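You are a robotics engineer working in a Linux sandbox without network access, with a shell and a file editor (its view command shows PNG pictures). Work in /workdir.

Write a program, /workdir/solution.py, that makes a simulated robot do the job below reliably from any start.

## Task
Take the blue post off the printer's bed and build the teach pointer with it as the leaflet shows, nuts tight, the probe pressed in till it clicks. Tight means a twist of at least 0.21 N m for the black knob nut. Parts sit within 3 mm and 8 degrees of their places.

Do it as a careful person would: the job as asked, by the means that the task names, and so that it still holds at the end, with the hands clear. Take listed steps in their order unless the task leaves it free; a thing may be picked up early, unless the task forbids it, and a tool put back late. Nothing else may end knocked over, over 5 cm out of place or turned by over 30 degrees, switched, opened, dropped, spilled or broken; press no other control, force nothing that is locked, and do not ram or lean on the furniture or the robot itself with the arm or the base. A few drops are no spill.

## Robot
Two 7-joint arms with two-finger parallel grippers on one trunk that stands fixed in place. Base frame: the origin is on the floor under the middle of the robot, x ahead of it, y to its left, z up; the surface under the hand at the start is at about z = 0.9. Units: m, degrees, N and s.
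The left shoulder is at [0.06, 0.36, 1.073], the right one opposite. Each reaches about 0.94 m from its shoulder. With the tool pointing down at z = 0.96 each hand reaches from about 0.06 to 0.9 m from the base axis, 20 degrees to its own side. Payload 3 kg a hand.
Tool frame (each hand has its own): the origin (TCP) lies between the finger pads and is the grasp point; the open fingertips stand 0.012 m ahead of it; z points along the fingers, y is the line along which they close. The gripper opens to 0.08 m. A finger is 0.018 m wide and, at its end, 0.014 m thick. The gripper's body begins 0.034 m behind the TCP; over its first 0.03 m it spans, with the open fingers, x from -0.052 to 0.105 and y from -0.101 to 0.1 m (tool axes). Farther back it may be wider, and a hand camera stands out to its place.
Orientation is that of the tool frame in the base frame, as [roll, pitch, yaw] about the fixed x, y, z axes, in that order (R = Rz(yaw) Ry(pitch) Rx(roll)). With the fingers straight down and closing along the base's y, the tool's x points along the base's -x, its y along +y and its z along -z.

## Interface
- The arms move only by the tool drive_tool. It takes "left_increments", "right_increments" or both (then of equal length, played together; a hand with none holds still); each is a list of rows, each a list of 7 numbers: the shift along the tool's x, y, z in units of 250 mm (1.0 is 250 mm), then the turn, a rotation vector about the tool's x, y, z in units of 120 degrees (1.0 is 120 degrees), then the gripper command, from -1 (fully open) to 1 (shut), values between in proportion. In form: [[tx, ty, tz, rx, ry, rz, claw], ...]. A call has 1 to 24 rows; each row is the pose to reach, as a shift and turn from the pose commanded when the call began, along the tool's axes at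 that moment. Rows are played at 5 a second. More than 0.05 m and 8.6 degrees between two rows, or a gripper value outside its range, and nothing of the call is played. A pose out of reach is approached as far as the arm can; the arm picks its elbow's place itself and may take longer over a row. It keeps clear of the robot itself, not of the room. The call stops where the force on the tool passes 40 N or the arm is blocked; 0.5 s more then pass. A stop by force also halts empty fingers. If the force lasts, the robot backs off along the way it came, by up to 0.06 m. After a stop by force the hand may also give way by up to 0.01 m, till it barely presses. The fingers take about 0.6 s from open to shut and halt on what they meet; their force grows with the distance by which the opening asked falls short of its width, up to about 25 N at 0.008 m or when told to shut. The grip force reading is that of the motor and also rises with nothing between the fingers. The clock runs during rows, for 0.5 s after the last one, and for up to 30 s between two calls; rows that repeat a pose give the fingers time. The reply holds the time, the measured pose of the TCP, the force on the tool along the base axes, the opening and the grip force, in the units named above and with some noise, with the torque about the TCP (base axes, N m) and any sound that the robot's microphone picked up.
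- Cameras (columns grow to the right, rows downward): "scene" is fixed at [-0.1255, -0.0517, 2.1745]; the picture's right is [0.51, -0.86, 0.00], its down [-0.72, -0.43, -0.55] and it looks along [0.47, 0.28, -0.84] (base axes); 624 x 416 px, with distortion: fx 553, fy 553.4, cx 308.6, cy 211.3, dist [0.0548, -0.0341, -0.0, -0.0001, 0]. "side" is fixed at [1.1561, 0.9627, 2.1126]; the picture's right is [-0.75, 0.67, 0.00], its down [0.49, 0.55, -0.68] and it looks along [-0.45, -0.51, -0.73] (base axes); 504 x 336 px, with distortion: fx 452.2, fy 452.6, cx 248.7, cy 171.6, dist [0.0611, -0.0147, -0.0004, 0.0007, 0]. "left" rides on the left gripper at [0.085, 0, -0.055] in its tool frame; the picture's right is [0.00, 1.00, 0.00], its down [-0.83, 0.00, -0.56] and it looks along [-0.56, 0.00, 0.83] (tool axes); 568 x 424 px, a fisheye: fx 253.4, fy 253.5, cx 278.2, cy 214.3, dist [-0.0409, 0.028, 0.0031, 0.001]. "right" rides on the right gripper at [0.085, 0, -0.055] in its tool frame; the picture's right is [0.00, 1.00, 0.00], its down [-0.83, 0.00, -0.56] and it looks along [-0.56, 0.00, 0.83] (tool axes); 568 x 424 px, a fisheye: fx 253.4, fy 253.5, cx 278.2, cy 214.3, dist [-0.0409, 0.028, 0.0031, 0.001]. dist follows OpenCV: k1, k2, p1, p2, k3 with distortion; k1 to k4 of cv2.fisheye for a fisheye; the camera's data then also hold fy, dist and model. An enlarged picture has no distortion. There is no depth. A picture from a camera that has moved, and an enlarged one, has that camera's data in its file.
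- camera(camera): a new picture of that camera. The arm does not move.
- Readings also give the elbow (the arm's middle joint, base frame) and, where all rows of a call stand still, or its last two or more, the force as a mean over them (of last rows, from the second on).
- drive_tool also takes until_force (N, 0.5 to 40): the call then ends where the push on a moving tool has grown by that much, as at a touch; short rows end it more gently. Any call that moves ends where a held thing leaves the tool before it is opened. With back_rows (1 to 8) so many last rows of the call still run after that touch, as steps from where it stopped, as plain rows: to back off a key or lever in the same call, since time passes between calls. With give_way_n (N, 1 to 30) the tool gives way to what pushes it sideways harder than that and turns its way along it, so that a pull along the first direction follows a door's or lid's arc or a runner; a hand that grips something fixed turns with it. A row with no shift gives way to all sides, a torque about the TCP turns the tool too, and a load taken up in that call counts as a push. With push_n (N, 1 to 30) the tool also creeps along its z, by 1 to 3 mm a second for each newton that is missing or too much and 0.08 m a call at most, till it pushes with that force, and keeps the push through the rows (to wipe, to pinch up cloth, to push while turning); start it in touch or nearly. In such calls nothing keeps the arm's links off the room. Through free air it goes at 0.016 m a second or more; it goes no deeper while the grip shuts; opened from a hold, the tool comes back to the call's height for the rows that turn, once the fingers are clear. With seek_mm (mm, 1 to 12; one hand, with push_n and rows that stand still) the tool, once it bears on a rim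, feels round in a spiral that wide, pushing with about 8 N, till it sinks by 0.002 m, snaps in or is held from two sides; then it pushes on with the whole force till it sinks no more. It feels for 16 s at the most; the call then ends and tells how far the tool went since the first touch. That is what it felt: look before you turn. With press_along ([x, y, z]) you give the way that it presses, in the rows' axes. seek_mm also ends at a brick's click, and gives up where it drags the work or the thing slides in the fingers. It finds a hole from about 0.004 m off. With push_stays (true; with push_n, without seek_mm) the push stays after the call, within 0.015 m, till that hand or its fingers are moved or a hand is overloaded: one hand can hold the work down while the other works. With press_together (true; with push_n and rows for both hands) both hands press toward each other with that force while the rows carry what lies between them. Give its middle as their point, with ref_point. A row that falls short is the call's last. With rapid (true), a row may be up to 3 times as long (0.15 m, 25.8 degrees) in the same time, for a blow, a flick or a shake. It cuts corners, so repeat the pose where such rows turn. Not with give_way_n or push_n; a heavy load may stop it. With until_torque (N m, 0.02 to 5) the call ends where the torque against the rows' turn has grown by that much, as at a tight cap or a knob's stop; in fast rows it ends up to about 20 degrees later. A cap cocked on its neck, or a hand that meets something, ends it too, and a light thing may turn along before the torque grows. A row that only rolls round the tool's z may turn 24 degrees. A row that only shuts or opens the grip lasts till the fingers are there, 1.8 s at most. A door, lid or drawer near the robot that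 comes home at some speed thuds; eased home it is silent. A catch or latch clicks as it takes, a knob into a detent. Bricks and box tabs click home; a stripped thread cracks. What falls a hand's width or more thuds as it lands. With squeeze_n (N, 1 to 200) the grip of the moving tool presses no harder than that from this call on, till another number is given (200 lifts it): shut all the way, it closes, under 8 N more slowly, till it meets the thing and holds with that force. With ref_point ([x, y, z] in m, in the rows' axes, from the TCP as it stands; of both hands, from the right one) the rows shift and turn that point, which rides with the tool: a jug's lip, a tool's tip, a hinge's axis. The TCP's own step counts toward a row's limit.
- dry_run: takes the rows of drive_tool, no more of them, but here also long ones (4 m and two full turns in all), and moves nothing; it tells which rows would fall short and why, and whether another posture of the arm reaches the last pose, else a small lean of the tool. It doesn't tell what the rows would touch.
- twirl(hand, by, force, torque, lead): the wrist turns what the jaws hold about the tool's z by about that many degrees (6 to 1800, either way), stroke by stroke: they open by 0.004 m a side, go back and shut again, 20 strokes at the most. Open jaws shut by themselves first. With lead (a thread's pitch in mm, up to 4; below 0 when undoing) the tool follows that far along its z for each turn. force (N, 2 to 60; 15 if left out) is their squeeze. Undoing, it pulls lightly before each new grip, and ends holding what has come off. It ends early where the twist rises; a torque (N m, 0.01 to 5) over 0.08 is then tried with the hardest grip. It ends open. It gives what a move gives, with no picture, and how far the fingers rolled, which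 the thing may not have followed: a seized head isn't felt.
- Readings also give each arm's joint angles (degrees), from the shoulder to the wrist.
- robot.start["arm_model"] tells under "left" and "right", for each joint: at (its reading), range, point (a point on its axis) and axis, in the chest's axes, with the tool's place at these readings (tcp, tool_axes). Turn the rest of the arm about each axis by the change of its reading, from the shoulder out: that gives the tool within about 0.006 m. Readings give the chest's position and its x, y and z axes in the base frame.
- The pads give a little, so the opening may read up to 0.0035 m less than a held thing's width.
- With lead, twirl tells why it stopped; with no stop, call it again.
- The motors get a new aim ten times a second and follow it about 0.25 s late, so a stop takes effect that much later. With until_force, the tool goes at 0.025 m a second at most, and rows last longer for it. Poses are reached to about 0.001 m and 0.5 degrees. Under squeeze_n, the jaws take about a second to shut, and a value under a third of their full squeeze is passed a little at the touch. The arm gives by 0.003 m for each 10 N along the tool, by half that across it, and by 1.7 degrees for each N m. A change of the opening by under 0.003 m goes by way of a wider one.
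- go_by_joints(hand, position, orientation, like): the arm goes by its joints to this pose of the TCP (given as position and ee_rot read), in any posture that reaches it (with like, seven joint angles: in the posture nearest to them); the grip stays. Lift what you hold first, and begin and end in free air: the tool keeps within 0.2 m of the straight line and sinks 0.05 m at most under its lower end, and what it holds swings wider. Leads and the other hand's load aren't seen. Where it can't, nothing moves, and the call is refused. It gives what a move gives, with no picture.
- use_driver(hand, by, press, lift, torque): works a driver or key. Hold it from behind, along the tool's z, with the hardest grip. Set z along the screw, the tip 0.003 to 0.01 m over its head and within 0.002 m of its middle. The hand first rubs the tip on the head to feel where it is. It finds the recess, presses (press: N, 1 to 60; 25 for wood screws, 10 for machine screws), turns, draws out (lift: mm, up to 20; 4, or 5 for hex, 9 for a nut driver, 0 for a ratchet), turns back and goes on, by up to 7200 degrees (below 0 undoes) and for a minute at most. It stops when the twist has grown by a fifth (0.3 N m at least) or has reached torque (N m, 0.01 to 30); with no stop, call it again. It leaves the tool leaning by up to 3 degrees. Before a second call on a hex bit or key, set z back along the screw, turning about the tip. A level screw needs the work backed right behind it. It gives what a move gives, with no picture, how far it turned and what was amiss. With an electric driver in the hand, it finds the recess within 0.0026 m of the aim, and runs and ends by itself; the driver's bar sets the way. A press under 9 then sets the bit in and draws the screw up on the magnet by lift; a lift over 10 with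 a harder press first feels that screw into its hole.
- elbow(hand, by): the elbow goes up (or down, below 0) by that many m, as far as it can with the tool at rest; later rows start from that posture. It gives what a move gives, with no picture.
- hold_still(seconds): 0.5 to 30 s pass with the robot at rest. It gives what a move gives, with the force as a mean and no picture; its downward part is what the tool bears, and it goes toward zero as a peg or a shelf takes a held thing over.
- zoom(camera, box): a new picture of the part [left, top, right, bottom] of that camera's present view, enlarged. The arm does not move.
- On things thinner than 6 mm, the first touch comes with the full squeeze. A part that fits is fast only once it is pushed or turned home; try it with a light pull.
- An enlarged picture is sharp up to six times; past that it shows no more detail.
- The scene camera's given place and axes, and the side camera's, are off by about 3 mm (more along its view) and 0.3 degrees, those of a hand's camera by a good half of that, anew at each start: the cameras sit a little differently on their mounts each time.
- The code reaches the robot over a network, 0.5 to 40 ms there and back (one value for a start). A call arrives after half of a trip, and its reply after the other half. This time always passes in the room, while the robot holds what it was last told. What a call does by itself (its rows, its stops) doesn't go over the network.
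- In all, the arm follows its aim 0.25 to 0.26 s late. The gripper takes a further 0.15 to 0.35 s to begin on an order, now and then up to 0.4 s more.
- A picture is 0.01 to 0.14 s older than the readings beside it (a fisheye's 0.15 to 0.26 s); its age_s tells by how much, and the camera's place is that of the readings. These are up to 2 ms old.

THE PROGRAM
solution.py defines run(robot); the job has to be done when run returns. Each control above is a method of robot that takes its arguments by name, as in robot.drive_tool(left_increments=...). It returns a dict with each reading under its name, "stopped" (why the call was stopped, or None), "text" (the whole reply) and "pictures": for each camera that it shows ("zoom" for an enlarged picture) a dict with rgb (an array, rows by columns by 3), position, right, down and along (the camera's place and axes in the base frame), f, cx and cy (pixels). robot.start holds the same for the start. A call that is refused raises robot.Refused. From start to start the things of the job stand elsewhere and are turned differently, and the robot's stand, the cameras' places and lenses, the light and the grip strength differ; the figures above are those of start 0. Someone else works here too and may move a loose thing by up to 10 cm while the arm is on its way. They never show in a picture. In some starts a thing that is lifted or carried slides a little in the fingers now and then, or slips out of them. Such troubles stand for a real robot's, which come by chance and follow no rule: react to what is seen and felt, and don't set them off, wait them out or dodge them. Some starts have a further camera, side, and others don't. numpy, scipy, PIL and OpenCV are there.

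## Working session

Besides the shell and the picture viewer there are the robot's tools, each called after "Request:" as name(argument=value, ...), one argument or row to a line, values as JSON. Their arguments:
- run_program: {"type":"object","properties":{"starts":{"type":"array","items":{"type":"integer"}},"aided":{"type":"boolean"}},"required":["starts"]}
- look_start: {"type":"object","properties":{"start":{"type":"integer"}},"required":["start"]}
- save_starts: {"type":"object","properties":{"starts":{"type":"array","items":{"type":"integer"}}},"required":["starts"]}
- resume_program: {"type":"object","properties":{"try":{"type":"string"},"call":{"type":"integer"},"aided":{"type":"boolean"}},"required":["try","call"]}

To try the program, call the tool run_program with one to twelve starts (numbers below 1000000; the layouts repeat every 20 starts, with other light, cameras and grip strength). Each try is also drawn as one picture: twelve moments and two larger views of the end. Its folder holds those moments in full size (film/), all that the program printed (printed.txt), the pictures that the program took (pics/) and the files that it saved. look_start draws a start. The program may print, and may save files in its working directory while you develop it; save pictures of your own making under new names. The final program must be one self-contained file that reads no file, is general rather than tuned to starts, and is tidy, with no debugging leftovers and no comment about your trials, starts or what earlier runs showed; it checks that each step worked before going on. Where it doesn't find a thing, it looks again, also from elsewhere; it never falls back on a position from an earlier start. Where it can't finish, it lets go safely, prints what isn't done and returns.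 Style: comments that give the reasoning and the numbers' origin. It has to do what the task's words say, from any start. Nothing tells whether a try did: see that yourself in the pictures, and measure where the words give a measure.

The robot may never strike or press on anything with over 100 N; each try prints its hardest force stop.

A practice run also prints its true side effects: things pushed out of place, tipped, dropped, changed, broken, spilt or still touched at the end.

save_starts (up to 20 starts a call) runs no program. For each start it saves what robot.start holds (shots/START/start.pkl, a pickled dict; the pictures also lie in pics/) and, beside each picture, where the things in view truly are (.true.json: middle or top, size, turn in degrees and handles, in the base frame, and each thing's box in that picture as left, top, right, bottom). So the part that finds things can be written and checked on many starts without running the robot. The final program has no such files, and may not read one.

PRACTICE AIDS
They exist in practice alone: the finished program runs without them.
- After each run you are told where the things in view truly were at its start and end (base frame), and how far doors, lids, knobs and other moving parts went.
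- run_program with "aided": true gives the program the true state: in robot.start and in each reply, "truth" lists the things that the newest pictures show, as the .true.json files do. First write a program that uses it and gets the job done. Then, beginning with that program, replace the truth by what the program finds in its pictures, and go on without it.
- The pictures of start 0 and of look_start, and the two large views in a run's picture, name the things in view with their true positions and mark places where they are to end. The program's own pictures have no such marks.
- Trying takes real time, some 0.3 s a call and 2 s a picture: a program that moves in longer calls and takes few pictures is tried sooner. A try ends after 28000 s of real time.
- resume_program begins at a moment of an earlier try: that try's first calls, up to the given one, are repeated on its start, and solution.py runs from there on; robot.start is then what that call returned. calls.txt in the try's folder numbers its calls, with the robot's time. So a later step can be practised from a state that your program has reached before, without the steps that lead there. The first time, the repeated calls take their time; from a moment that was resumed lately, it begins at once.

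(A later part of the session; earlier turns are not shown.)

```bash
cd /workdir && for d in runs/04[03]_*; do echo -n "${d#runs/}: "; sed -E 's/^\[[^]]*\] //' $d/log.txt | awk '/^put yoke True/{on=1; printf "%s ", $4} /^pick knob|^pick blue/{on=0} on && /^(lowered|sought|seated yoke|PRINT)/{gsub(/\[.*/,""); gsub(/\(.*/,""); printf "| %s", $0} on && /left the tool/{printf "| LEFT "}'; echo; done | sed 's/yoke //g; s/PRINT Trouble: the//g' | cut -c1-220
```

```text
040_start100: r | lowered 0.485 | seated 0.946 
040_start101: r | LEFT |  slipped out of the fingers| seated 0.133 | seated 0.129 | seated 0.091 l | lowered -0.029 | seated 0.931 
040_start102: 
040_start103: r | lowered 15.718 |  slipped out of the fingers| seated 0.914 
040_start104: l | lowered 0.456 | seated 0.929 
040_start105: l | lowered 8.010 | sought -7.977 | seated 0.818 
040_start106: l | lowered 0.059 | seated 0.930 
040_start109: r | lowered -0.152 | seated 0.938 
040_start110: r | lowered 10.808 | LEFT |  slipped out of the fingers| seated 0.875 
040_start113: l | lowered 0.216 | seated 0.925 
040_start114: r | lowered 13.077 | sought -2.798 | seated 0.915 
040_start119: 
043_start120: r | lowered 0.245 | seated 0.938 
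043_start121: r | lowered 0.176 | seated 0.928 
043_start122: r | lowered -0.101 | seated 0.908 
043_start127: r | lowered -0.077 | seated 0.956 
043_start128: r | lowered 0.564 | seated 0.925 
043_start131: l | lowered 16.133 | sought 0.877 | seated 0.950 
043_start132: r | lowered 15.635 | LEFT |  slipped out of the fingers| seated 0.826 
043_start135: r | lowered 0.076 | seated 0.938 
043_start136: l | lowered 15.225 | LEFT |  slipped out of the fingers| seated 0.889 
043_start137: r | lowered -0.064 | seated 0.940 
043_start138: r | lowered 0.144 | seated 0.937 
043_start139: l | lowered 0.457 | seated 0.909 
```

```bash
cd /workdir && for r in 040_start103 040_start105 040_start110 040_start114 043_start131 043_start132 043_start136 043_start128 043_start120; do echo "== $r"; sed -E 's/^\[[0-9]+ (c[0-9]+) (v[0-9]+) t[0-9]+\]/\1\2/; s/ q\[.*\]//; s/  +/ /g; s/\[ /[/g' runs/$r/log.txt | awk '/put yoke True/{on=1} /pick knob|pick blue/{on=0} on' | grep -v "seated blue\|PRINT" | cut -c1-130; done
```

```text
== 040_start103
c166v37 put yoke True r c1.6 (0 -66 75) yaw90 lean8
c172v38 in hand yoke 0.947 (-0.2 2.7 181.5 y-179.7 t3.6) [0.18 -2.57 -3.37 3.56 0.12 0.11]
c172v38 seat 0.864 (350.3 80.1 904.0 y-0.2 t0.0)
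c176v38 lowered yoke 15.718 [-0.4 -0.1 -0.7]
c178v39 in hand yoke 0.920 (-0.0 0.6 83.8 y179.8 t0.1) [0. -0.74 -0.03 -0.19 -0.02 0.05]
c179v39 ! drive_tool stopped in row 2 (right hand): the force on the tool passed its limit at 40 N (the readings are from after th
c188v41 stand 0.453 (0.7 2.2 0.0 y1.8 t0.0)
c195v43 seated yoke 0.914 (-0.3 -0.2 67.5 y2.1 t0.3)
== 040_start105
c176v38 put yoke True l c1.4 (-0 73 83) yaw-90 lean41
c182v39 in hand yoke 0.539 (0.0 2.7 185.9 y0.2 t0.6) [0.01 2.98 1.38 -0.5 -0.02 0. ]
c182v39 seat 0.526 (499.6 -20.0 904.0 y-0.3 t0.0)
c186v39 lowered yoke 8.010 [0.8 3. -0.3]
c188v40 in hand yoke 0.673 (1.3 -5.4 81.9 y-0.2 t0.3) [0.23 -6.22 5.69 -0.21 -0.32 0.08]
c189v40 ! drive_tool stopped in row 2 (left hand): it sank and bears again, or is held from two sides; the commanded pose is now t
c189v40 sought yoke -7.977 [0.5 0.3 0. ] stopped in row 2 (left hand): it sank and bears again, or is held from two sides; the com
c193v41 seated yoke 0.818 (0.4 -0.0 68.1 y-0.3 t0.1)
== 040_start110
c173v39 put yoke True r c1.8 (0 -66 74) yaw90 lean8
c179v40 in hand yoke 0.902 (0.1 2.6 178.1 y179.8 t7.3) [-0.42 -2.4 -7.08 7.13 0.09 -0.47]
c179v40 seat 0.838 (400.1 30.0 904.0 y-0.2 t0.0)
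c182v41 in hand yoke 0.967 (0.8 1.7 184.7 y179.4 t0.2) [-0.12 -2.27 -0.44 -0.13 -0.18 -0.14]
c182v41 seat 0.869 (399.8 29.8 904.0 y-0.1 t0.0)
c186v41 lowered yoke 10.808 [0.5 -9.3 -2.5]
c188v42 in hand yoke 0.919 (0.3 0.0 80.5 y-180.0 t0.4) [0.55 -2.83 1.75 0.26 0.26 0.42]
c189v42 ! drive_tool stopped in row 2 (right hand): the held thing left the tool; the commanded pose is now the measured one [] No
c198v44 stand 0.470 (1.6 1.9 0.0 y1.3 t0.0)
c205v46 seated yoke 0.875 (0.1 0.1 67.6 y1.1 t0.1)
== 040_start114
c186v41 put yoke True r c0.8 (0 -69 73) yaw90 lean20
c191v42 in hand yoke 0.797 (0.3 1.8 167.8 y-0.2 t14.3) [-0.06 1.6 -17.53 -14.19 0.16 0.02]
c191v42 seat 0.869 (450.0 29.6 904.0 y-0.2 t0.0)
c194v43 in hand yoke 0.807 (-0.1 -0.3 185.5 y-0.1 t0.1) [0.04 -0.01 0.04 0.07 -0.06 -0.02]
c194v43 seat 0.895 (450.1 30.1 904.0 y-0.2 t0.0)
c198v43 lowered yoke 13.077 [-0.1 0.1 1. ]
c200v44 in hand yoke 0.780 (-0.0 -3.2 83.6 y-0.1 t0.6) [0.04 -2.55 2.52 -0.58 0.07 -0.01]
c201v44 ! drive_tool stopped in row 2 (right hand): it sank and bears again, or is held from two sides; the commanded pose is now 
c201v44 sought yoke -2.798 [-0.7 -0.7 1. ] stopped in row 2 (right hand): it sank and bears again, or is held from two sides; the 
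c205v45 seated yoke 0.915 (0.3 0.1 68.1 y-0.1 t0.1)
== 043_start131
c149v34 put yoke True l c1.6 (-0 66 75) yaw-90 lean8
c154v35 in hand yoke 0.915 (0.1 -6.8 170.4 y0.2 t12.6) [0.35 -5.52 -14.43 12.6 -0.07 0.19]
c154v35 seat 0.814 (399.9 -20.0 904.0 y-0.1 t0.0)
c157v36 in hand yoke 0.897 (1.7 -0.4 184.7 y-0.0 t0.1) [0.08 0.43 0.06 0.01 -0.01 0.05]
c157v36 seat 0.814 (399.8 -19.7 904.0 y-0.2 t0.0)
c161v36 lowered yoke 16.133 [0. -0.2 0.3]
c163v37 in hand yoke 0.948 (0.9 3.5 85.1 y0.0 t0.4) [0.01 3.27 0.94 -0.44 -0.02 0.01]
c164v37 ! drive_tool stopped in row 2 (left hand): it sank and bears again, or is held from two sides; the commanded pose is now t
c164v37 sought yoke 0.877 [-0.6 -1. 0.6] stopped in row 2 (left hand): it sank and bears again, or is held from two sides; the com
c168v38 seated yoke 0.950 (0.0 -0.4 68.1 y-0.3 t0.2)
== 043_start132
c158v36 put yoke True r c0.9 (1 -66 75) yaw91 lean12
c164v37 in hand yoke 0.943 (0.3 1.2 185.1 y-179.5 t0.3) [0.02 -0.86 -0.48 0.14 -0.02 -0.06]
c164v37 seat 0.681 (349.8 30.0 904.0 y0.2 t0.0)
c168v37 lowered yoke 15.635 [0.3 0.4 -0.4]
c170v38 in hand yoke 0.916 (-0.0 -0.3 85.3 y-179.5 t1.3) [0.02 1.42 1.94 -1.34 0.03 0.04]
c171v38 ! drive_tool stopped in row 2 (right hand): the held thing left the tool; the commanded pose is now the measured one [] No
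c180v40 stand 0.415 (0.2 1.5 0.0 y-1.0 t0.0)
c187v42 seated yoke 0.826 (-0.8 0.1 67.9 y-0.3 t0.4)
== 043_start136
c198v41 put yoke True l c1.4 (0 66 74) yaw-90 lean12
c204v42 in hand yoke 0.956 (-1.6 -0.9 185.4 y180.0 t0.1) [0.04 0.73 -0.39 -0.14 -0. -0.04]
c204v42 seat 0.789 (349.3 79.5 904.0 y-0.5 t0.0)
c208v42 lowered yoke 15.225 [0.9 0.2 0.2]
c210v43 in hand yoke 0.933 (-0.6 0.1 83.9 y179.6 t0.1) [-0.15 -0.34 0.47 0.28 -0.01 0.15]
c211v43 ! drive_tool stopped in row 2 (left hand): the held thing left the tool; the commanded pose is now the measured one [] Non
c219v45 stand 0.392 (-1.6 0.4 0.0 y2.6 t0.0)
c226v47 seated yoke 0.889 (0.2 -0.7 67.8 y2.0 t0.2)
== 043_start128
c178v37 put yoke True r c0.7 (-0 -68 75) yaw89 lean12
c183v38 in hand yoke 0.947 (0.5 -0.3 183.6 y179.5 t0.3) [-0.04 0.34 -0.1 0.16 0.04 -0.04]
c183v38 seat 0.819 (550.4 30.0 904.0 y-0.1 t0.0)
c187v38 lowered yoke 0.564 [-0.5 -0.4 0.1]
c191v39 seated yoke 0.925 (0.0 0.1 68.3 y-179.9 t0.2)
== 043_start120
c167v37 put yoke True r c0.7 (0 -66 74) yaw90 lean12
c172v38 in hand yoke 0.948 (0.6 -1.2 185.6 y0.1 t0.1) [0.02 0.2 -0.15 -0.08 -0.02 0.07]
c172v38 seat 0.598 (350.0 129.9 904.0 y-0.2 t0.0)
c176v38 lowered yoke 0.245 [0.2 0.1 0.6]
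c180v39 seated yoke 0.938 (-0.3 0.8 68.0 y-0.0 t0.1)
```

```bash
cd /workdir && ls && wc -l src/*.py && cat dev/mk.sh && python dev/final.py /tmp/final_check.py && wc -l /tmp/final_check.py
```

```text
dev
old
pics
runs
shots
solution.py
src
start0
   303 src/10_geom.py
    92 src/20_parts.py
   235 src/30_vision.py
    83 src/35_kin.py
   156 src/40_arm.py
   341 src/50_room.py
    48 src/55_crew.py
   237 src/60_plan.py
   422 src/70_find.py
   414 src/80_job.py
  2331 total
#!/bin/bash
cd /workdir; cat src/*.py dev/dbg.py $@ > solution.py; (cd /tmp; python3 -c "exec(open('/workdir/solution.py').read())"); python3 -m pyflakes solution.py 2>/dev/null
unused globals []
unused methods/attrs []
unused in edges {'eye'}
unused in edges {'eye'}
2305 lines; longest 120
2305 /tmp/final_check.py
```

```bash
cd /workdir && cat src/80_job.py
```

```text
# ---------------------------------------------------------------- the job

TOUCH = 4.0                         # N: well over the force reading's noise of 0.5
PITCH = 1 * MM                      # of the M6 studs
TIGHT = 0.21                        # N m, from the task
SURELY_TIGHT = TIGHT + 0.04         # a torque reading is off by 0.03 N m, the mean of three by 0.02
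LIGHT, FIRM, FULL = 4, 24, 200      # squeezes (N); the pads slip on a knob at some 0.012 N m for each newton
MOST_STEPS = 70                     # a job without mishaps takes about 22
MOST_MISHAPS = 8                    # with one part


def moved_with(change, stops):
    return [(change * tool, opening) for tool, opening in stops]


def height_of_load(arm):
    return arm.pose(arm.held.p)[2]


class Builder:
    def __init__(self, robot):
        self.crew = Crew(robot)
        self.bench = self.crew.bench
        self.finder, self.planner = Finder(self.crew), Planner(self.bench, self.crew.arms)

    def require_room(self, arm, part, stops):
        if np.isinf(Space(self.bench, arm, part).crowding(stops, ROOM_TO_GRIP / 3)):
            raise Trouble(f'there is no room for the hand at the {part.name}')

    def close_in(self, arm, tool):
        """From the hover pose to the grip pose, with open fingers. A touch at the very end is the floor's."""
        arm.move(tool.backed(APPROACH))
        if arm.feel(tool.backed(8 * MM), 1.5 * TOUCH) or arm.feel(tool, TOUCH, 2 * MM):
            if np.linalg.norm(arm.pose.p - tool.p) > 3 * MM:
                arm.move(tool.backed(APPROACH))
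                raise Trouble('the fingers met something on the way in')
            arm.move(arm.pose.backed(MM))

    def let_go(self, arm):
        """Open the fingers and draw them back."""
        if arm.load:
            arm.load.pose, arm.load = arm.pose * arm.held, None
        here = arm.pose
        arm.set_opening(min(arm.width + FINGER_PLAY, WIDEST), squeeze_n=FULL)
        arm.feel(here.backed(APPROACH), 3 * TOUCH, 5 * MM)

    # ------------------------------------------------------------ taking and putting down

    def pick(self, part, way):
        arm, before = way.arm, part.pose
        self.crew.travel(way)
        self.finder.check_from_hover(part, arm)
        stops = moved_with(part.pose * before.inv(), way.stops)
        self.require_room(arm, part, stops)
        (tool, arm.width), (lifted, _) = stops[2:]
        part.doubtful = True
        self.close_in(arm, tool)
        arm.set_opening(0)
        # The pads give, so the opening reads up to 3.5 mm less than the part's width.
        if not -6 * MM < arm.opening - arm.width < 3 * MM:
            log('width', arm.opening, arm.width)
            self.let_go(arm)
            raise Trouble(f'the fingers did not close on the {part.name}')
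        arm.load, arm.held, part.pose = part, arm.pose.inv() * part.pose, None
        if arm.feel(lifted, 3.5 * TOUCH):
            self.let_go(arm)
            raise Trouble(f'the {part.name} is caught')
        self.finder.check_in_hand(arm)
        if (arm.pose * arm.held).p[2] - before.p[2] < 4 * MM and part.solid is not YOKE:
            self.let_go(arm)
            raise Trouble(f'the {part.name} did not come up with the fingers')

    def line_up(self, arm, way, held, place_of, also=np.zeros((0, 3))):
        """Look at the load and bring it over its place, till a look calls for no more than a small move.

        The way was planned for the load held like that. place_of(view, planned) gives its exact place.
        Gives the way's stops as they now are.
        """
        planned = way.stops[1][0] * held
        for _ in range(4):
            view = self.finder.check_in_hand(arm, also)
            place = place_of(view, planned)
            regrip = held * arm.held.inv()
            stops = [(tool * regrip, opening) for tool, opening in moved_with(place * planned.inv(), way.stops)]
            self.require_room(arm, arm.load, stops)
            change = arm.aim.step_to(stops[0][0])
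            arm.feel(stops[0][0], 2 * TOUCH)
            if np.linalg.norm(change[:3]) < 4 * MM and np.linalg.norm(change[3:]) < np.radians(4):
                return stops
        raise Trouble(f'the {arm.load.name} keeps moving in the fingers')

    def set_down(self, arm, way):
        part = arm.load
        tool = self.line_up(arm, way, arm.held, lambda view, planned: planned)[1][0]
        touched = arm.feel(tool.raised(-4 * MM), TOUCH, 2 * MM)
        part.doubtful = not touched or abs(arm.pose.p[2] - tool.p[2]) > 3 * MM or (tool * arm.held).tilt > 30
        log('set down', touched, (arm.pose.p - tool.p) / MM)
        self.let_go(arm)
        part.pose = self.finder.settled(part, part.pose)

    def put(self, arm, goals):
        """Put the load at the first of the goals that it can be brought to as it is held."""
        part = arm.load
        space = Space(self.bench, arm)
        for goal in goals:
            way = self.planner.place_way(space, part, goal, arm.held, arm.width, (0,) if goal.is_seat else part.spins)
            if way:
                log('put', part.name, goal.is_seat, way)
                self.crew.travel(way)
                return self.insert(arm, way) if goal.is_seat else self.set_down(arm, way)
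        raise Trouble(f'there is no place for the {part.name} as it is held')

    def free_hands(self):
        """Put down whatever is held: on a free spot if that works, else straight down from where it is."""
        for arm in self.crew.arms:
            for _ in range(3):
                if arm.load:
                    self.attempt(self.put, arm, self.planner.rest_goals(arm.load, 180))
            if arm.load:
                self.attempt(arm.feel, arm.aim.raised(TABLE - arm.aim.p[2]), TOUCH, 3 * MM)
                self.let_go(arm)

    def move_on(self, part, goals):
        """Take the part and bring it to the first of the goals that some grip allows. Gives whether one did."""
        goals = iter(goals)
        for goal in goals:
            way = self.planner.choose_pick(part, goal)
            if way:
                log('pick', part.name, goal.is_seat, way)
                self.pick(part, way)
                self.put(way.arm, itertools.chain([goal], goals))
                return True
        return False

    def put_aside(self, part):
        return self.move_on(part, self.planner.rest_goals(part, part.pose.tilt))

    def push(self, part):
        way, part.doubtful = self.planner.push_way(part), True
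        if not way:
            raise Trouble(f'the {part.name} cannot be gripped where it is')
        log('push', part.name, way)
        arm, (start, _), (end, _) = way.arm, *way.stops[1:3]
        self.crew.travel(way)
        self.close_in(arm, start)
        blocked = arm.feel(end, 0.75 * TOUCH, 3 * MM)       # less than would make the stand walk
        shift = arm.pose.p - start.p
        log('pushed', blocked, shift / MM, arm.force)
        part.pose = part.pose.shifted(shift - 8 * MM * unit(shift))
        arm.feel(arm.aim.shifted(-3 * MM * unit(shift)).backed(APPROACH), 3 * TOUCH, 5 * MM)
        if blocked:
            raise Trouble(f'the {part.name} is caught')

    # ------------------------------------------------------------ putting parts together

    def exact_seat(self, part, view, planned):
        """The seat as the picture shows it: over the part that guides it there, turned like that if it matters."""
        bench, others = self.bench, [(part.solid, view.tool * view.arm.held)]
        if part.base:
            share, base = fit([view], part.base.solid, part.base.pose, spread(0.7, 0.7, 0, 0, 0, 1), 2 * MM,
                              bench.things(part.base) + others)
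            base = base if share > FAIR else part.base.pose
        else:
            share, base = fit([view], STAND, bench.stand, spread(2, 2, 0, 0, 0, 1), 3 * MM, bench.things()[3:] + others)
            base = base if share > FAIR else bench.stand
            bench.move_stand(base)
        seat = min(bench.seats(part), key=lambda seat: np.linalg.norm(seat.p - planned.p))
        mouth = base([0, 0, part.base.solid.box[1, 2]]) if part.base else seat.p
        twist = wrap(base.yaw - planned.yaw, part.period) if part.period > 15 else 0
        log('seat', share, base)
        return upright([*mouth[:2], planned.p[2]], planned.yaw + twist)

    def insert(self, arm, way):
        part, held = arm.load, arm.held
        planned = way.stops[1][0] * held
        around = planned.p + lattice([-1, 1], [-1, 1], [-1, 0]) * 25 * MM + part.entry * UP * (part.solid is not YOKE)
        for _ in range(4):
            stops = self.line_up(arm, way, held, functools.partial(self.exact_seat, part), around)
            gap = self.lower(arm, planned.p[2])
            done = gap < part.guided
            if done and part.solid is NUT:
                done = self.start_nut(arm, stops)
            if done and part.solid is PROBE:
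                done = self.press_probe(arm, planned.p[2])
            if done:
                self.let_go(arm)
                arm.settle()
                if not self.finder.shows_seated(part, [arm.zoom(part.pose(part.solid.corners))]):
                    self.finder.check_assembly()
                return
            rise = max(gap, part.entry * (part.solid is not YOKE)) + HOVER
            arm.feel(arm.aim.raised(rise - height_of_load(arm) + planned.p[2]), 4 * TOUCH)
            way = way._replace(stops=[(way.stops[1][0].raised(rise), arm.width), *way.stops[1:]])
        raise Trouble(f'the {part.name} does not go on')

    def lower(self, arm, level):
        """Straight down to the level, feeling for the way in where the load stops on a rim. Gives how high it stays.

        Once on its guide a part needs no more help, and feeling round would only drag the stand.
        """
        part = arm.load
        beyond = 0 if part.solid is COLLAR else 3 * MM
        pace = (1.2 if part.stiff else 2) * MM
        arm.feel(arm.aim.raised(level + part.stiff - beyond - height_of_load(arm)), TOUCH, pace)
        log('lowered', part.name, (height_of_load(arm) - level) / MM, arm.force)
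        for _ in range(2):
            if height_of_load(arm) - level > part.guided:
                self.finder.check_in_hand(arm)          # it may only have slid in the fingers
            if height_of_load(arm) - level > part.guided:
                arm.seek(1.5 * TOUCH)
                log('sought', part.name, (height_of_load(arm) - level) / MM, arm.force, arm.reply['stopped'])
        return height_of_load(arm) - level

    def press_probe(self, arm, level):
        """Through the catch in the cap's bore. Gives whether that clicked, or else the probe is seen to be home."""
        # The catch gives at about 12 N, and the probe slides in the fingers at about 20 N.
        for _ in range(3):
            arm.feel(arm.aim.raised(level - 6 * MM - height_of_load(arm)), max(17 - abs(arm.force[2]), 3), 0.8 * MM)
            log('press', (height_of_load(arm) - level) / MM, arm.force, arm.reply['stopped'])
            heard = str(arm.reply.get('heard'))
            arm.feel(arm.pose, 5 * TOUCH)               # takes the push off
            if 'snap' in heard or 'click' in heard:
                return True
            self.finder.check_in_hand(arm)
        return height_of_load(arm) - level < SEATED

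    # ------------------------------------------------------------ the nuts

    def screw(self, arm, centre, degrees, press=0.0, **options):
        """Turn clockwise about the stud, going down with its thread and by press. Gives why it stopped, if it did."""
        poses = [turned_about(centre, -a, arm.aim).raised(-press - PITCH * a / 360) for a in spaced(0, degrees, 8)[1:]]
        return arm.play(poses, **options)

    def start_nut(self, arm, stops):
        """Turn the nut from the stud's tip on to the thread. Gives whether it then holds against a light pull."""
        press = 1.2 * MM                # 4 N, as the arm gives by 0.3 mm a newton
        stroke = angle_between(stops[1][0].R[:, 1], stops[2][0].R[:, 1])
        self.screw(arm, (arm.pose * arm.held).p, stroke, press, until_torque=0.15)
        log('nut turned', arm.force, arm.reply['stopped'])
        arm.play([arm.aim.raised(press)])
        before = arm.pose
        held_back = arm.feel(arm.aim.raised(4 * MM), 3.5, MM)
        log('pull', held_back, (arm.pose.p - before.p) / MM, arm.force)
        return held_back and arm.pose.p[2] - before.p[2] < 1.5 * MM

    def turn_home(self, arm, centre, stroke):
        """One stroke, in small steps from where the twist begins to rise. Gives the highest twist over three steps."""
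        start, twists, step = arm.aim, [0, 0, 0], 3
        self.screw(arm, centre, stroke, until_torque=TIGHT / 2)
        for _ in range(int((stroke - angle_between(arm.aim.R[:, 1], start.R[:, 1])) / step)):
            self.screw(arm, centre, step)
            twists.append(arm.reading('torque')[2] + np.cross(arm.pose.p - centre, arm.force)[2])
            if np.mean(twists[-3:]) > SURELY_TIGHT:
                break
        log('home', np.array(twists[3:]), arm.force, arm.reading('grasp_force'))
        return np.convolve(twists, np.ones(3) / 3, 'valid').max()

    def turn_lightly(self, arm, centre, stroke):
        """One stroke of a nut that runs freely. Gives a shift of the centre toward where the stud is felt to be.

        Turning about a point beside the stud would carry the nut round that point, and the stud holds it back with
        some 2.5 N for each mm. The shift goes half the way, since the arm's own errors are in that force, too.
        """
        stopped = self.screw(arm, centre, stroke, until_torque=TIGHT)
        log('stroke False', arm.reply['stopped'], arm.reading('torque'), arm.force, arm.opening / MM, arm.reading('grasp_force'))
        off = np.linalg.solve(np.eye(2) - turn('z', -stroke)[:2, :2], arm.force[:2] / 2.5 * MM)
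        return np.r_[off / 2, 0] * (not stopped)

    def run_down(self, arm, nut, seat, tool, stroke):
        """Stroke after stroke, from the tool pose on. Gives the highest twist.

        The stand is loose and walks at a side push of 4 N, as a firm grip gives that is 1 mm off the stud. So the
        nut is run down with a light grip and only then gripped firmly; but not with all that a strong gripper
        has, which would turn the stand along.
        """
        def astray():
            return abs(arm.opening - arm.width) > 4 * MM or np.hypot(*arm.force[:2]) > 2.5 * TOUCH

        light, twists = int((nut.pose.p[2] - seat.p[2]) / PITCH * 360 / stroke) + 2, [0]
        for squeeze in [LIGHT * nut.tries] * light + [FIRM] * int(700 / stroke):
            arm.set_opening(0, squeeze_n=squeeze)
            if astray():
                break
            shift = -min(PITCH * stroke / 360, nut.pose.p[2] - seat.p[2]) * UP
            if squeeze == FIRM:
                twists.append(self.turn_home(arm, nut.pose.p, stroke))
            else:
                shift += self.turn_lightly(arm, nut.pose.p, stroke)
            # Three strokes with slipping pads have given all that the fingers can give. And with the nut no longer
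            # well between them, they would strike it on their way back.
            if twists[-1] > SURELY_TIGHT or sum(twist > 0.7 * TIGHT for twist in twists) == 3 or astray():
                break
            nut.pose, tool = nut.pose.shifted(shift), tool.shifted(shift)
            arm.set_opening(arm.width + FINGER_PLAY, squeeze_n=FULL)
            arm.play(line(arm.aim, tool, 20 * MM, 18) + [tool], rapid=True)
        self.let_go(arm)
        return max(twists)

    def tighten(self, nut):
        """The post keeps the hand from turning round, so the nut is turned in strokes."""
        seat = self.bench.seat_of(nut)
        way = self.planner.stroke_way(nut, seat)
        if not way:
            raise Trouble('there is no room to turn the nut')
        log('strokes', way)
        arm, (tool, opening), (turned, _) = way.arm, *way.stops[1:3]
        arm.width = opening - FINGER_PLAY
        self.crew.travel(way)
        self.finder.check_from_hover(nut, arm, ON_STUD)
        tool = tool.shifted(nut.pose.p - seat.p)
        self.close_in(arm, tool)
        nut.tries += 1
        nut.twist = self.run_down(arm, nut, seat, tool, angle_between(tool.R[:, 1], turned.R[:, 1]))
        print(f'A nut is tightened to {nut.twist:.2f} N m.')
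        if nut.twist < TIGHT and nut.tries < 3:
            nut.doubtful = True
            raise Trouble('the nut has not got tight')

    # ------------------------------------------------------------ the steps

    def attempt(self, step, *arguments):
        """Run a step. Gives whether it went without trouble; if not, the next try will go about it another way."""
        try:
            step(*arguments)
            return True
        except Trouble as trouble:
            print('Trouble:', trouble)
            if self.crew.working:
                self.crew.working.arm.mishaps.append(self.crew.working.stops[0][0])
            return False

    def persist(self, step, *arguments, tries):
        for _ in range(tries):
            if self.attempt(step, *arguments):
                return
            self.free_hands()
        raise Trouble(f'no success in {tries} tries')

    def look_round(self):
        """Find the bench, set the cameras right, and find the parts on the tray."""
        bench, finder, post = self.bench, self.finder, self.bench.parts[1]
        finder.find_bench()
        for arm in self.crew.arms:
            self.persist(finder.calibrate, arm, tries=3)
        views = finder.survey()
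        finder.measure_tray(views)
        finder.take_stock(views, post)
        for part in bench.parts:
            if part.doubtful and part is not post:
                self.attempt(finder.locate, part)

    def take_off_bed(self, post):
        if post.doubtful and not self.finder.find_post_on_bed(post):
            self.finder.locate(post)
        on_bed = self.bench.bed.inv()(post.pose.p)[0] > PRINTER_FRONT * MM
        if on_bed and not self.put_aside(post):
            post.doubtful = True
            raise Trouble('the blue post cannot be gripped on the bed')

    def make_room(self, part):
        """For a part that cannot be gripped: take away another that is in the way, or else push it clear."""
        if not any(self.put_aside(other) for other in self.planner.in_the_way(part)):
            self.push(part)

    def advance(self, part):
        """One step with the part that is due: to its seat if it can go there as it lies, else to a better place."""
        if part.doubtful or not part.pose:
            self.finder.locate(part)
        if not self.bench.seat_of(part):
            if not self.move_on(part, self.planner.goals(part)):
                self.make_room(part)
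            return
        if part.solid is NUT:
            self.tighten(part)
        self.bench.built.append(part)
        # Tightening drags the stand a little.
        if part.solid is NUT or not self.bench.due:
            self.finder.check_assembly()

    def recover(self, thoroughly):
        """After a mishap other things may have moved, too."""
        self.free_hands()
        if self.bench.built:
            self.attempt(self.finder.check_assembly)
        if thoroughly:
            self.attempt(lambda: self.finder.take_stock(self.finder.survey()))

    def assemble(self):
        bench, mishaps = self.bench, Counter()
        for _ in range(MOST_STEPS):
            part = bench.due
            if not part or mishaps[part] == MOST_MISHAPS:
                return
            if not self.attempt(self.advance, part):
                mishaps[part] += 1
                self.recover(mishaps[part] % 2 == 0)

    def build(self):
        self.look_round()
        self.persist(self.take_off_bed, self.bench.parts[1], tries=MOST_MISHAPS)
        self.assemble()


def run(robot):
    builder = Builder(robot)
    builder.attempt(builder.build)
    builder.free_hands()
    builder.attempt(builder.crew.park)
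    bench = builder.bench
    undone = [f'the {part.name} is not built in' for part in bench.parts if part not in bench.built]
    undone += [f'a {part.name} may not be tight' for part in bench.built if part.solid is NUT and part.twist < TIGHT]
    print('Not done: ' + '; '.join(undone) if undone else 'The teach pointer is built.')
```

```bash
cd /workdir && cat src/20_parts.py src/40_arm.py src/55_crew.py && cat dev/dbg.py
```

```text
# ---------------------------------------------------------------- the kit
# Sizes in mm, measured on the parts with the hand cameras. Built up, every part has yaw 0 in the
# stand's frame, whose y runs through the two studs.

STUD_Y = 58.65
FLANGE_TOP, PILLAR_TOP, STUD_TOP = 24.2, 67.6, 84.8
PIN_CIRCLE, PIN_BEARING = 24.9, 181.0
PINS = ring(PIN_CIRCLE, 3, phase=PIN_BEARING)
KEY_AT = (-2.0, 0.55)               # the triangular key is off centre, so the adapter fits one way only
POST_FOOT, POST_NECK = (31.9, 10.7), (15.9, 51.4)


def rectangle(half_x, half_y, at=(0, 0), rounded=0.0):
    corners = [(half_x, half_y), (-half_x, half_y), (-half_x, -half_y), (half_x, -half_y)]
    arcs = [ring(rounded, 20, corner - np.sign(corner) * rounded, 90 * k)[:6 if rounded else 1]
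            for k, corner in enumerate(corners)]
    return np.vstack(arcs) + at


def yoke_outline(waist=29.2, end=12.2):
    """The band round the middle eye and the two stud eyes."""
    a = np.arccos((waist - end) / STUD_Y)
    arcs = [(STUD_Y, end, -a, a), (0, waist, a, np.pi - a),
            (-STUD_Y, end, np.pi - a, np.pi + a), (0, waist, np.pi + a, 2 * np.pi - a)]
    return [(-radius * np.sin(t), y + radius * np.cos(t))
            for y, radius, first, last in arcs for t in np.linspace(first, last, 12)]


def on_cone(flat):
    """The points of the post's cone that lie over these."""
    return at_height(flat, np.interp(np.hypot(*flat.T), *zip(POST_NECK, POST_FOOT)))


STAND = Solid(
    Prism(rectangle(44.9, 72), 0, 12.5, faces=('top',)),
    Lathe([(0, 12.5), (31.4, 12.5, 0), (31.4, FLANGE_TOP - 0.6, 0), (30.85, FLANGE_TOP), (0, FLANGE_TOP)]),
    Prism(ring(16, 3, KEY_AT, PIN_BEARING), FLANGE_TOP, 31, faces=()),
    *[Lathe([(0, 12.5), (6.95, 12.5, 0), (6.95, PILLAR_TOP), (2.87, PILLAR_TOP, 0), (2.87, STUD_TOP - 1, 0),
             (1.95, STUD_TOP), (0, STUD_TOP)], at=(0, y)) for y in (-STUD_Y, STUD_Y)])
ADAPTER = Solid(
    Prism(ring(30, 120), 0, 11.5, holes=[ring(17, 3, KEY_AT, PIN_BEARING)]),
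    *[Lathe([(0, 11.5), (2.8, 11.5, 0), (2.8, 19.9, 0), (1.5, 21.4), (0, 21.4)], at=pin) for pin in PINS])
POST = Solid(Lathe([(0, 0), (31.9, 0), (*POST_FOOT, 0), (*POST_NECK, 0), (15.9, 134.3), (12.4, 137.9), (0, 137.9)]),
             Lines(*[on_cone(ring(5.2, 48, pin)[np.r_[:48, 0]]) for pin in PINS]))    # the mouths of its pin holes
YOKE = Solid(Prism(yoke_outline(), 0, 10, holes=[ring(25.2, 100), *[ring(3.4, 14, (0, y)) for y in (-STUD_Y, STUD_Y)]]))
NUT = Solid(Lathe([(3, 0), (8.3, 0), (8.3, 8.3, 0), (13.8, 8.3), (13.8, 18.3, 0), (13.1, 18.9), (4.1, 18.9),
                   (3, 17.9, 0)]))
COLLAR = Solid(Lathe([(21, 0), (27.4, 0), (27.4, 11.8), (23.2, 11.8, 0), (23.2, 50.9, 0), (21.6, 51.9),
                      (17.6, 51.9), (16.6, 50.9, 0), (16.6, 11, 0), (21, 11, 0)]))
CAP = Solid(Lathe([(16.5, 0), (19.8, 0, 0), (20.75, 1), (20.75, 22.5), (20, 23, 0), (20.2, 27, 0), (18, 29),
                   (9.1, 29), (9.1, 38.2, 0), (8.35, 39.2), (5.1, 39.2), (4.3, 38.2), (4.3, 26, 0), (0, 26),
                   (0, 24), (16.5, 24, 0)]))
PROBE = Solid(Lathe([(0, 0), (4, 0), (4, 10.5, 0), (6.55, 10.5), (6.55, 35.6), (0.6, 52.5, 0), (0, 52.5)]))
GUARD = Solid(Lathe([(7, 0), (10.05, 0), (10.05, 44.7), (8.55, 46.2), (0, 46.2), (0, 44), (7, 44, 0)]))

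# ---------------------------------------------------------------- the bench
# Each thing in its own frame, x away from the robot, z from the table top. All are looked for anew.

TABLE = 0.9                         # the task gives the height of the surface under the hands
TRAY_FLOOR, TRAY_RIM, REST_TOP, BED_TOP = 4, 12, 14, 89
TRAY_INSIDE = (94.7, 254.7)
TABLE_EDGE = -145                   # the near one, from the tray's middle
TRAY_WALLS = rectangle(97.7, 257.7, rounded=13), rectangle(*TRAY_INSIDE, rounded=10)
TRAY = Solid(Prism(TRAY_WALLS[0], 0, TRAY_RIM, holes=TRAY_WALLS[1:], faces=('top',)),
             Lines(*[at_height(np.vstack([wall, wall[:1]]), z) for wall, z in zip(TRAY_WALLS, (0, TRAY_FLOOR))],
                   spacing=3 * MM))
YOKE_RESTS = [(45, 115), (45, 205)]
PROBE_CUP, STAND_PLACE = (40, -205), (10, 0)
TRAY_FITTINGS = Solid(*[Prism(rectangle(25, 4, at), TRAY_FLOOR, REST_TOP) for at in YOKE_RESTS],
                      Lathe([(4.5, TRAY_FLOOR, 0), (11.15, TRAY_FLOOR), (11.15, 11.8), (4.5, 11.8)], at=PROBE_CUP))

# The leaflet's easel, from the middle of its edge next to the tray: the lines of that end, and its skin: the board,
# and from where the ribs behind it begin a whole wedge.
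EASEL = np.array([(96.5, 0, 1), (-96.5, 0, 1), (56, 0, 264)])
LEAFLET = Solid(Lines(EASEL, *[[corner, corner + (0, length, 0)] for corner, length in zip(EASEL, (60, 150, 150))],
                      spacing=4 * MM))
LEAFLET_SKIN = np.vstack([Lines(EASEL[[1, 2, 0][:2 + (y > 45)]] + (0, y, 0), spacing=5 * MM).skin
                          for y in range(0, 421, 12)])

# The printer, from under the middle of its bed: the copper plate, and blocks that the arms keep out of.
BED = Solid(Lines(at_height(rectangle(84, 85)[[0, 1, 2, 3, 0]], BED_TOP), spacing=3 * MM))
PRINTER_FRONT = -120
PRINTER_BLOCKS = np.array([
    [(-107, -310, 0), (120, -133, 410)], [(-100, 167, 0), (120, 220, 410)],      # its two sides
    [(-100, -133, 365), (120, 167, 410)], [(-107, -133, 0), (-60, 167, 55)],     # top and base
    [(-122, -105, 0), (105, 105, 92)],                                           # the bed's carrier
    [(-12, -115, 272), (15, 107, 365)], [(15, -115, 250), (120, 107, 365)],      # cable chain and head
    [(20, 95, 0), (120, 167, 365)], [(20, -133, 0), (120, -105, 365)],           # the two lead screws
    [(-60, -310, 410), (120, 220, 640)], [(-125, 250, 0), (0, 615, 260)]]) * MM  # spool, and the laptop beside it
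PRINTER_SKIN = np.vstack([block_skin(block, 12 * MM) for block in PRINTER_BLOCKS])


# ---------------------------------------------------------------- an arm

FINGERS_DOWN = np.diag([-1.0, 1.0, -1.0])


def tool_pose(p, yaw=0.0, lean=0.0):
    """Fingers down, the camera looking toward yaw; lean swings the fingertips that way too."""
    return Pose(p, turn('z', yaw) @ turn('y', -lean) @ FINGERS_DOWN)


def line(start, end, pace, spin=7.5):
    """Poses from after start to end, at most pace and spin (degrees) apart."""
    step = start.step_to(end)
    count = int(max(np.linalg.norm(step[:3]) / pace, np.degrees(np.linalg.norm(step[3:])) / spin)) + 1
    return [start.nudged(step * (k + 1) / count) for k in range(count)]


class Arm:
    """One arm with its hand and camera.

    load is the part in the fingers, held its pose in the tool frame, and width that of the grip.
    """

    def __init__(self, robot, side):
        self.robot, self.side, self.reply = robot, side, robot.start
        self.chain = Chain(robot.start, side)
        self.lens = robot.start['pictures'][side]
        axes = np.c_[self.lens['right'], self.lens['down'], self.lens['along']]
        self.mount = self.pose.inv() * Pose(self.lens['position'], Rotation.from_matrix(axes).as_matrix())
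        self.aim, self.claw = self.pose, -1.0
        self.load = self.held = self.width = None
        self.mishaps = []           # the poses that it was working from when something went wrong

    def bad_luck(self, tool):
        """A cost that makes the next try differ from those that failed."""
        steps = [tool.step_to(mishap) for mishap in self.mishaps]
        return sum(np.linalg.norm(step[:3]) < 30 * MM and np.linalg.norm(step[3:]) < np.radians(25) for step in steps)

    def reading(self, name):
        return self.reply[f'{self.side}_{name}']

    @property
    def pose(self):
        R = Rotation.from_euler('xyz', self.reading('ee_rot'), degrees=True).as_matrix()
        return Pose(self.reading('position'), R)

    @property
    def opening(self):
        return self.reading('gripper_width')

    @property
    def force(self):
        return np.array(self.reading('wrist_force'))

    @property
    def joints(self):
        return np.radians(self.reading('joint angles'))

    def call(self, control, aim=None, **arguments):
        """Run one of the robot's controls that is to end at aim. Raises Trouble where the load is lost on the way."""
        try:
            self.reply = control(**arguments)
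        except self.robot.Refused as refusal:
            raise Trouble(f'the {self.side} arm refused: {refusal}') from None
        self.aim = self.pose if 'is now the measured one' in self.reply['text'] else aim or self.aim
        if self.load and ('left the tool' in (self.reply['stopped'] or '') or self.opening < 0.4 * self.width):
            part, self.load, self.aim = self.load, None, self.pose
            self.set_opening(min(self.width + FINGER_PLAY, WIDEST))
            raise Trouble(f'the {part.name} slipped out of the fingers')
        return self.reply['stopped']

    def play(self, poses, **options):
        """Run through the poses. Gives why the arm stopped early, if it did.

        Rows count from the commanded pose, which is not among the readings, so aim keeps track of it.
        """
        for i in range(0, len(poses), 24):
            first, batch = self.aim, poses[i:i + 24]
            rows = [np.r_[step[:3] / 0.25, np.degrees(step[3:]) / 120, self.claw].tolist()
                    for step in map(first.step_to, batch)]
            if self.call(self.robot.drive_tool, batch[-1], **{f'{self.side}_increments': rows}, **options):
                if self.aim is batch[-1]:
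                    # The command then lies on the way, as far along as the tool got.
                    way = [pose for a, b in zip([first, *batch], batch) for pose in line(a, b, 0.2 * MM, 0.2)]
                    here, weights = self.pose, [1, 1, 1, 0.1, 0.1, 0.1]
                    self.aim = min([first, *way], key=lambda pose: np.linalg.norm(pose.step_to(here) * weights))
                break
        return self.reply['stopped']

    def confirm_arrival(self, target):
        step = self.pose.step_to(target)
        if self.reply['stopped'] or np.linalg.norm(step[:3]) > 6 * MM or np.degrees(np.linalg.norm(step[3:])) > 2.5:
            self.aim = self.pose
            raise Trouble(f'the {self.side} arm did not get to {np.round(target.p, 3)}: {self.reply["stopped"]}')

    def move(self, *targets, pace=20 * MM):
        """Straight through free air. The arm lags, so a row is repeated at each corner."""
        self.play([pose for a, b in zip([self.aim, *targets], targets) for pose in [*line(a, b, pace), b]])
        self.confirm_arrival(targets[-1])

    def feel(self, target, force, pace=4 * MM):
        """Straight and slowly, till the push grows by force. Gives whether it did."""
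        return bool(self.play(line(self.aim, target, pace, 3.0), until_force=force))

    def seek(self, force):
        """Press down, and feel round for the hole that the load has missed."""
        self.play([self.aim] * 2, push_n=force, seek_mm=4, press_along=(self.aim.R.T @ -UP).tolist())
        self.aim = self.pose

    def swing(self, postures, last):
        """By the joints, through the postures to the pose last. In pieces of 50 degrees, which keep the tool as near
        to a straight line as go_by_joints demands."""
        steps = [q for a, b in zip([self.joints, *postures], postures) if np.abs(b - a).max() > np.radians(2)
                 for q in np.linspace(a, b, int(np.abs(b - a)[:6].max() / np.radians(50)) + 2)[1:]] or postures[-1:]
        targets = [Pose(p, R) for p, R in zip(*self.chain.forward(np.array(steps))[2:])]
        for posture, target in zip(steps, targets[:-1] + [last]):
            with warnings.catch_warnings():
                warnings.simplefilter('ignore')     # of a level tool's many Euler angles, any will do
                angles = Rotation.from_matrix(target.R).as_euler('xyz', degrees=True)
            self.call(self.robot.go_by_joints, target, hand=self.side, position=target.p.tolist(),
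                      orientation=angles.tolist(), like=np.degrees(posture).tolist())
            self.confirm_arrival(target)

    def set_opening(self, width, **options):
        self.claw = float(np.clip(1 - 2 * width / WIDEST, -1, 1))
        self.play([self.aim] * 2, **options)

    def settle(self):
        """Let the arm come to rest, and the camera's picture (up to 0.26 s old) catch up."""
        self.call(self.robot.hold_still, seconds=0.5)

    def look(self):
        return View(self.robot.camera(camera=self.side)['pictures'][self.side], self)

    def zoom(self, points, margin=8 * MM):
        """An enlarged picture that frames the points."""
        seen = (self.pose * self.mount).inv()(np.atleast_2d(points))
        uv = to_pixels(self.lens, seen)
        size = np.array(self.lens['rgb'].shape[1::-1])
        half = np.ptp(uv, axis=0).max() / 2 + margin * self.lens['f'] / np.linalg.norm(seen, axis=1).min()
        half = np.clip(half, size[0] / 12, 0.45 * size[1])     # sharp up to six times
        middle = np.clip((uv.min(0) + uv.max(0)) / 2, half, size - 1 - half)
        box = [int(v) for v in np.r_[middle - half, middle + half]]
        return View(self.robot.zoom(camera=self.side, box=box)['pictures']['zoom'], self)

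    def viewpoint(self, target, distance, yaw, elevation):
        """The tool pose from which the camera sees target at that distance, heading and angle below level.

        The camera looks 56 degrees below level with the fingers straight down. The target is put 14 degrees
        off the picture's middle, away from the fingers.
        """
        R = tool_pose((0, 0, 0), yaw, 56 + 14 - elevation).R
        sight = turn('z', yaw) @ turn('y', elevation) @ [1, 0, 0]
        return Pose(target - distance * sight - R @ self.mount.p, R)


# ---------------------------------------------------------------- both arms together

class Crew:
    """Gets one arm at a time to where it is needed, while the other waits out of the way."""

    def __init__(self, robot):
        self.arms = [Arm(robot, 'left'), Arm(robot, 'right')]
        self.bench = Bench(self.arms)
        self.working = None         # the way that an arm is on or was on last; None when both are parked

    def waiting_place(self, arm):
        """Beside the work and higher than anything there."""
        return tool_pose((0.3, -0.56 * arm.chain.hand, TABLE + 0.43))

    def travel(self, way):
        """Go to the way's first stop."""
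        arm = way.arm
        if self.working and self.working.arm is not arm:
            self.park()
        self.working = way
        out, postures, back_in = Space(self.bench, arm).route(way)
        if out[1:]:
            arm.move(*out[1:])
        arm.swing(postures, back_in[0])
        if back_in[1:]:
            arm.move(*back_in[1:])
        if not arm.load and abs(arm.opening - way.stops[0][1]) > 1.5 * MM:
            arm.set_opening(way.stops[0][1])

    def park(self):
        if self.working:
            arm = self.working.arm
            place = self.waiting_place(arm)
            postures, reached = arm.chain.postures([place])
            posture = postures[np.where(reached, arm.chain.strain(postures), np.inf).argmin()]
            self.travel(Way(0, arm, [(place, arm.opening)], posture))
            self.working = None

    def easiest(self, options_of, least, arms=None):
        """The easiest way for one of the arms, rather the one at work. options_of(space) gives an arm's options."""
        best = None
        for arm in arms or self.arms:
            space, change = Space(self.bench, arm), float(not self.working or self.working.arm is not arm)
            options = [(cost + change, stops) for cost, stops in options_of(space)]
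            best = space.easiest(options, least, best.cost if best else np.inf) or best
        return best


# ---- development aids
import pickle, time
np.set_printoptions(precision=2, suppress=True, linewidth=220)
DBG = dict(n=0, robot=None, clock=0, calls=0, b=None, t0=time.time(), truth=[])
LOG = open('log.txt', 'w')
_print = print
def fmt(x):
    b = DBG['b']
    if isinstance(x, Pose):
        o = b.stand.p if b and b.stand and x is not b.stand and np.linalg.norm(x.p) > .3 else 0
        return '(%.1f %.1f %.1f y%.1f t%.1f)' % (*((x.p - o) * 1000), x.yaw, x.tilt)
    if isinstance(x, Way):
        t = x.stops[:2][-1][0]
        return '%s c%.1f (%.0f %.0f %.0f) yaw%.0f lean%.0f q%s' % (x.arm.side[0], x.cost, *((t.p - b.stand.p) * 1000), wrap(heading(t.R[:, 1]) - 90), -np.degrees(np.arctan2(t.R[2, 0], -t.R[2, 2])), np.degrees(x.posture).round().astype(int).tolist())
    if isinstance(x, (float, np.floating)): return '%.3f' % x
    return str(x).replace('\n', '|')
def log(*a):
    LOG.write('[%d c%d v%d t%.0f] ' % (time.time() - DBG['t0'], DBG['calls'], DBG['n'], DBG['clock']) + ' '.join(map(fmt, a)) + '\n'); LOG.flush()
def print(*a):
    log('PRINT', *a); _print(*a)
_vinit = View.__init__
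def vinit(self, picture, arm):
    _vinit(self, picture, arm); DBG['n'] += 1; b = DBG['b']
    P = lambda p: p and (p.p, p.R)
    pickle.dump(dict(picture=picture, tool=P(self.tool), opening=self.opening, mount=P(arm.mount), side=arm.side, poses=[], truth=DBG['truth'],
                     bench=[P(x) for x in (b.tray, b.stand, b.leaflet, b.bed)], parts=[P(p.pose) for p in b.parts], held=P(arm.held) if arm.load else None,
                     load=b.parts.index(arm.load) if arm.load else None), open('v%03d.pkl' % DBG['n'], 'wb'))
View.__init__ = vinit
LIMIT = 6000
class Spy:
    def __init__(s, robot): s.robot, s.start, s.Refused = robot, robot.start, robot.Refused
    def __getattr__(s, n):
        f = getattr(s.robot, n)
        def g(**k):
            if time.time() - DBG['t0'] > LIMIT: raise RuntimeError('out of real time')
            r = f(**k); DBG['calls'] += 1; DBG['clock'] = r.get('clock', DBG['clock']); DBG['truth'] = r.get('truth', [])
            extra = [x for x in r['text'].split('\n') if 'heard' in x]
            if extra or (r['stopped'] and 'as was asked' not in r['stopped'] and 'amount asked' not in r['stopped']): log('  !', n, r['stopped'], extra, r.get('heard'))
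            return r
        return g
_binit = Bench.__init__
def binit(self, arms): _binit(self, arms); DBG['b'] = self
Bench.__init__ = binit
_run = run
def run(robot):
    try: _run(Spy(robot))
    except Exception:
        import traceback; log(traceback.format_exc()); _print(traceback.format_exc()[-600:])
    log('END')
```

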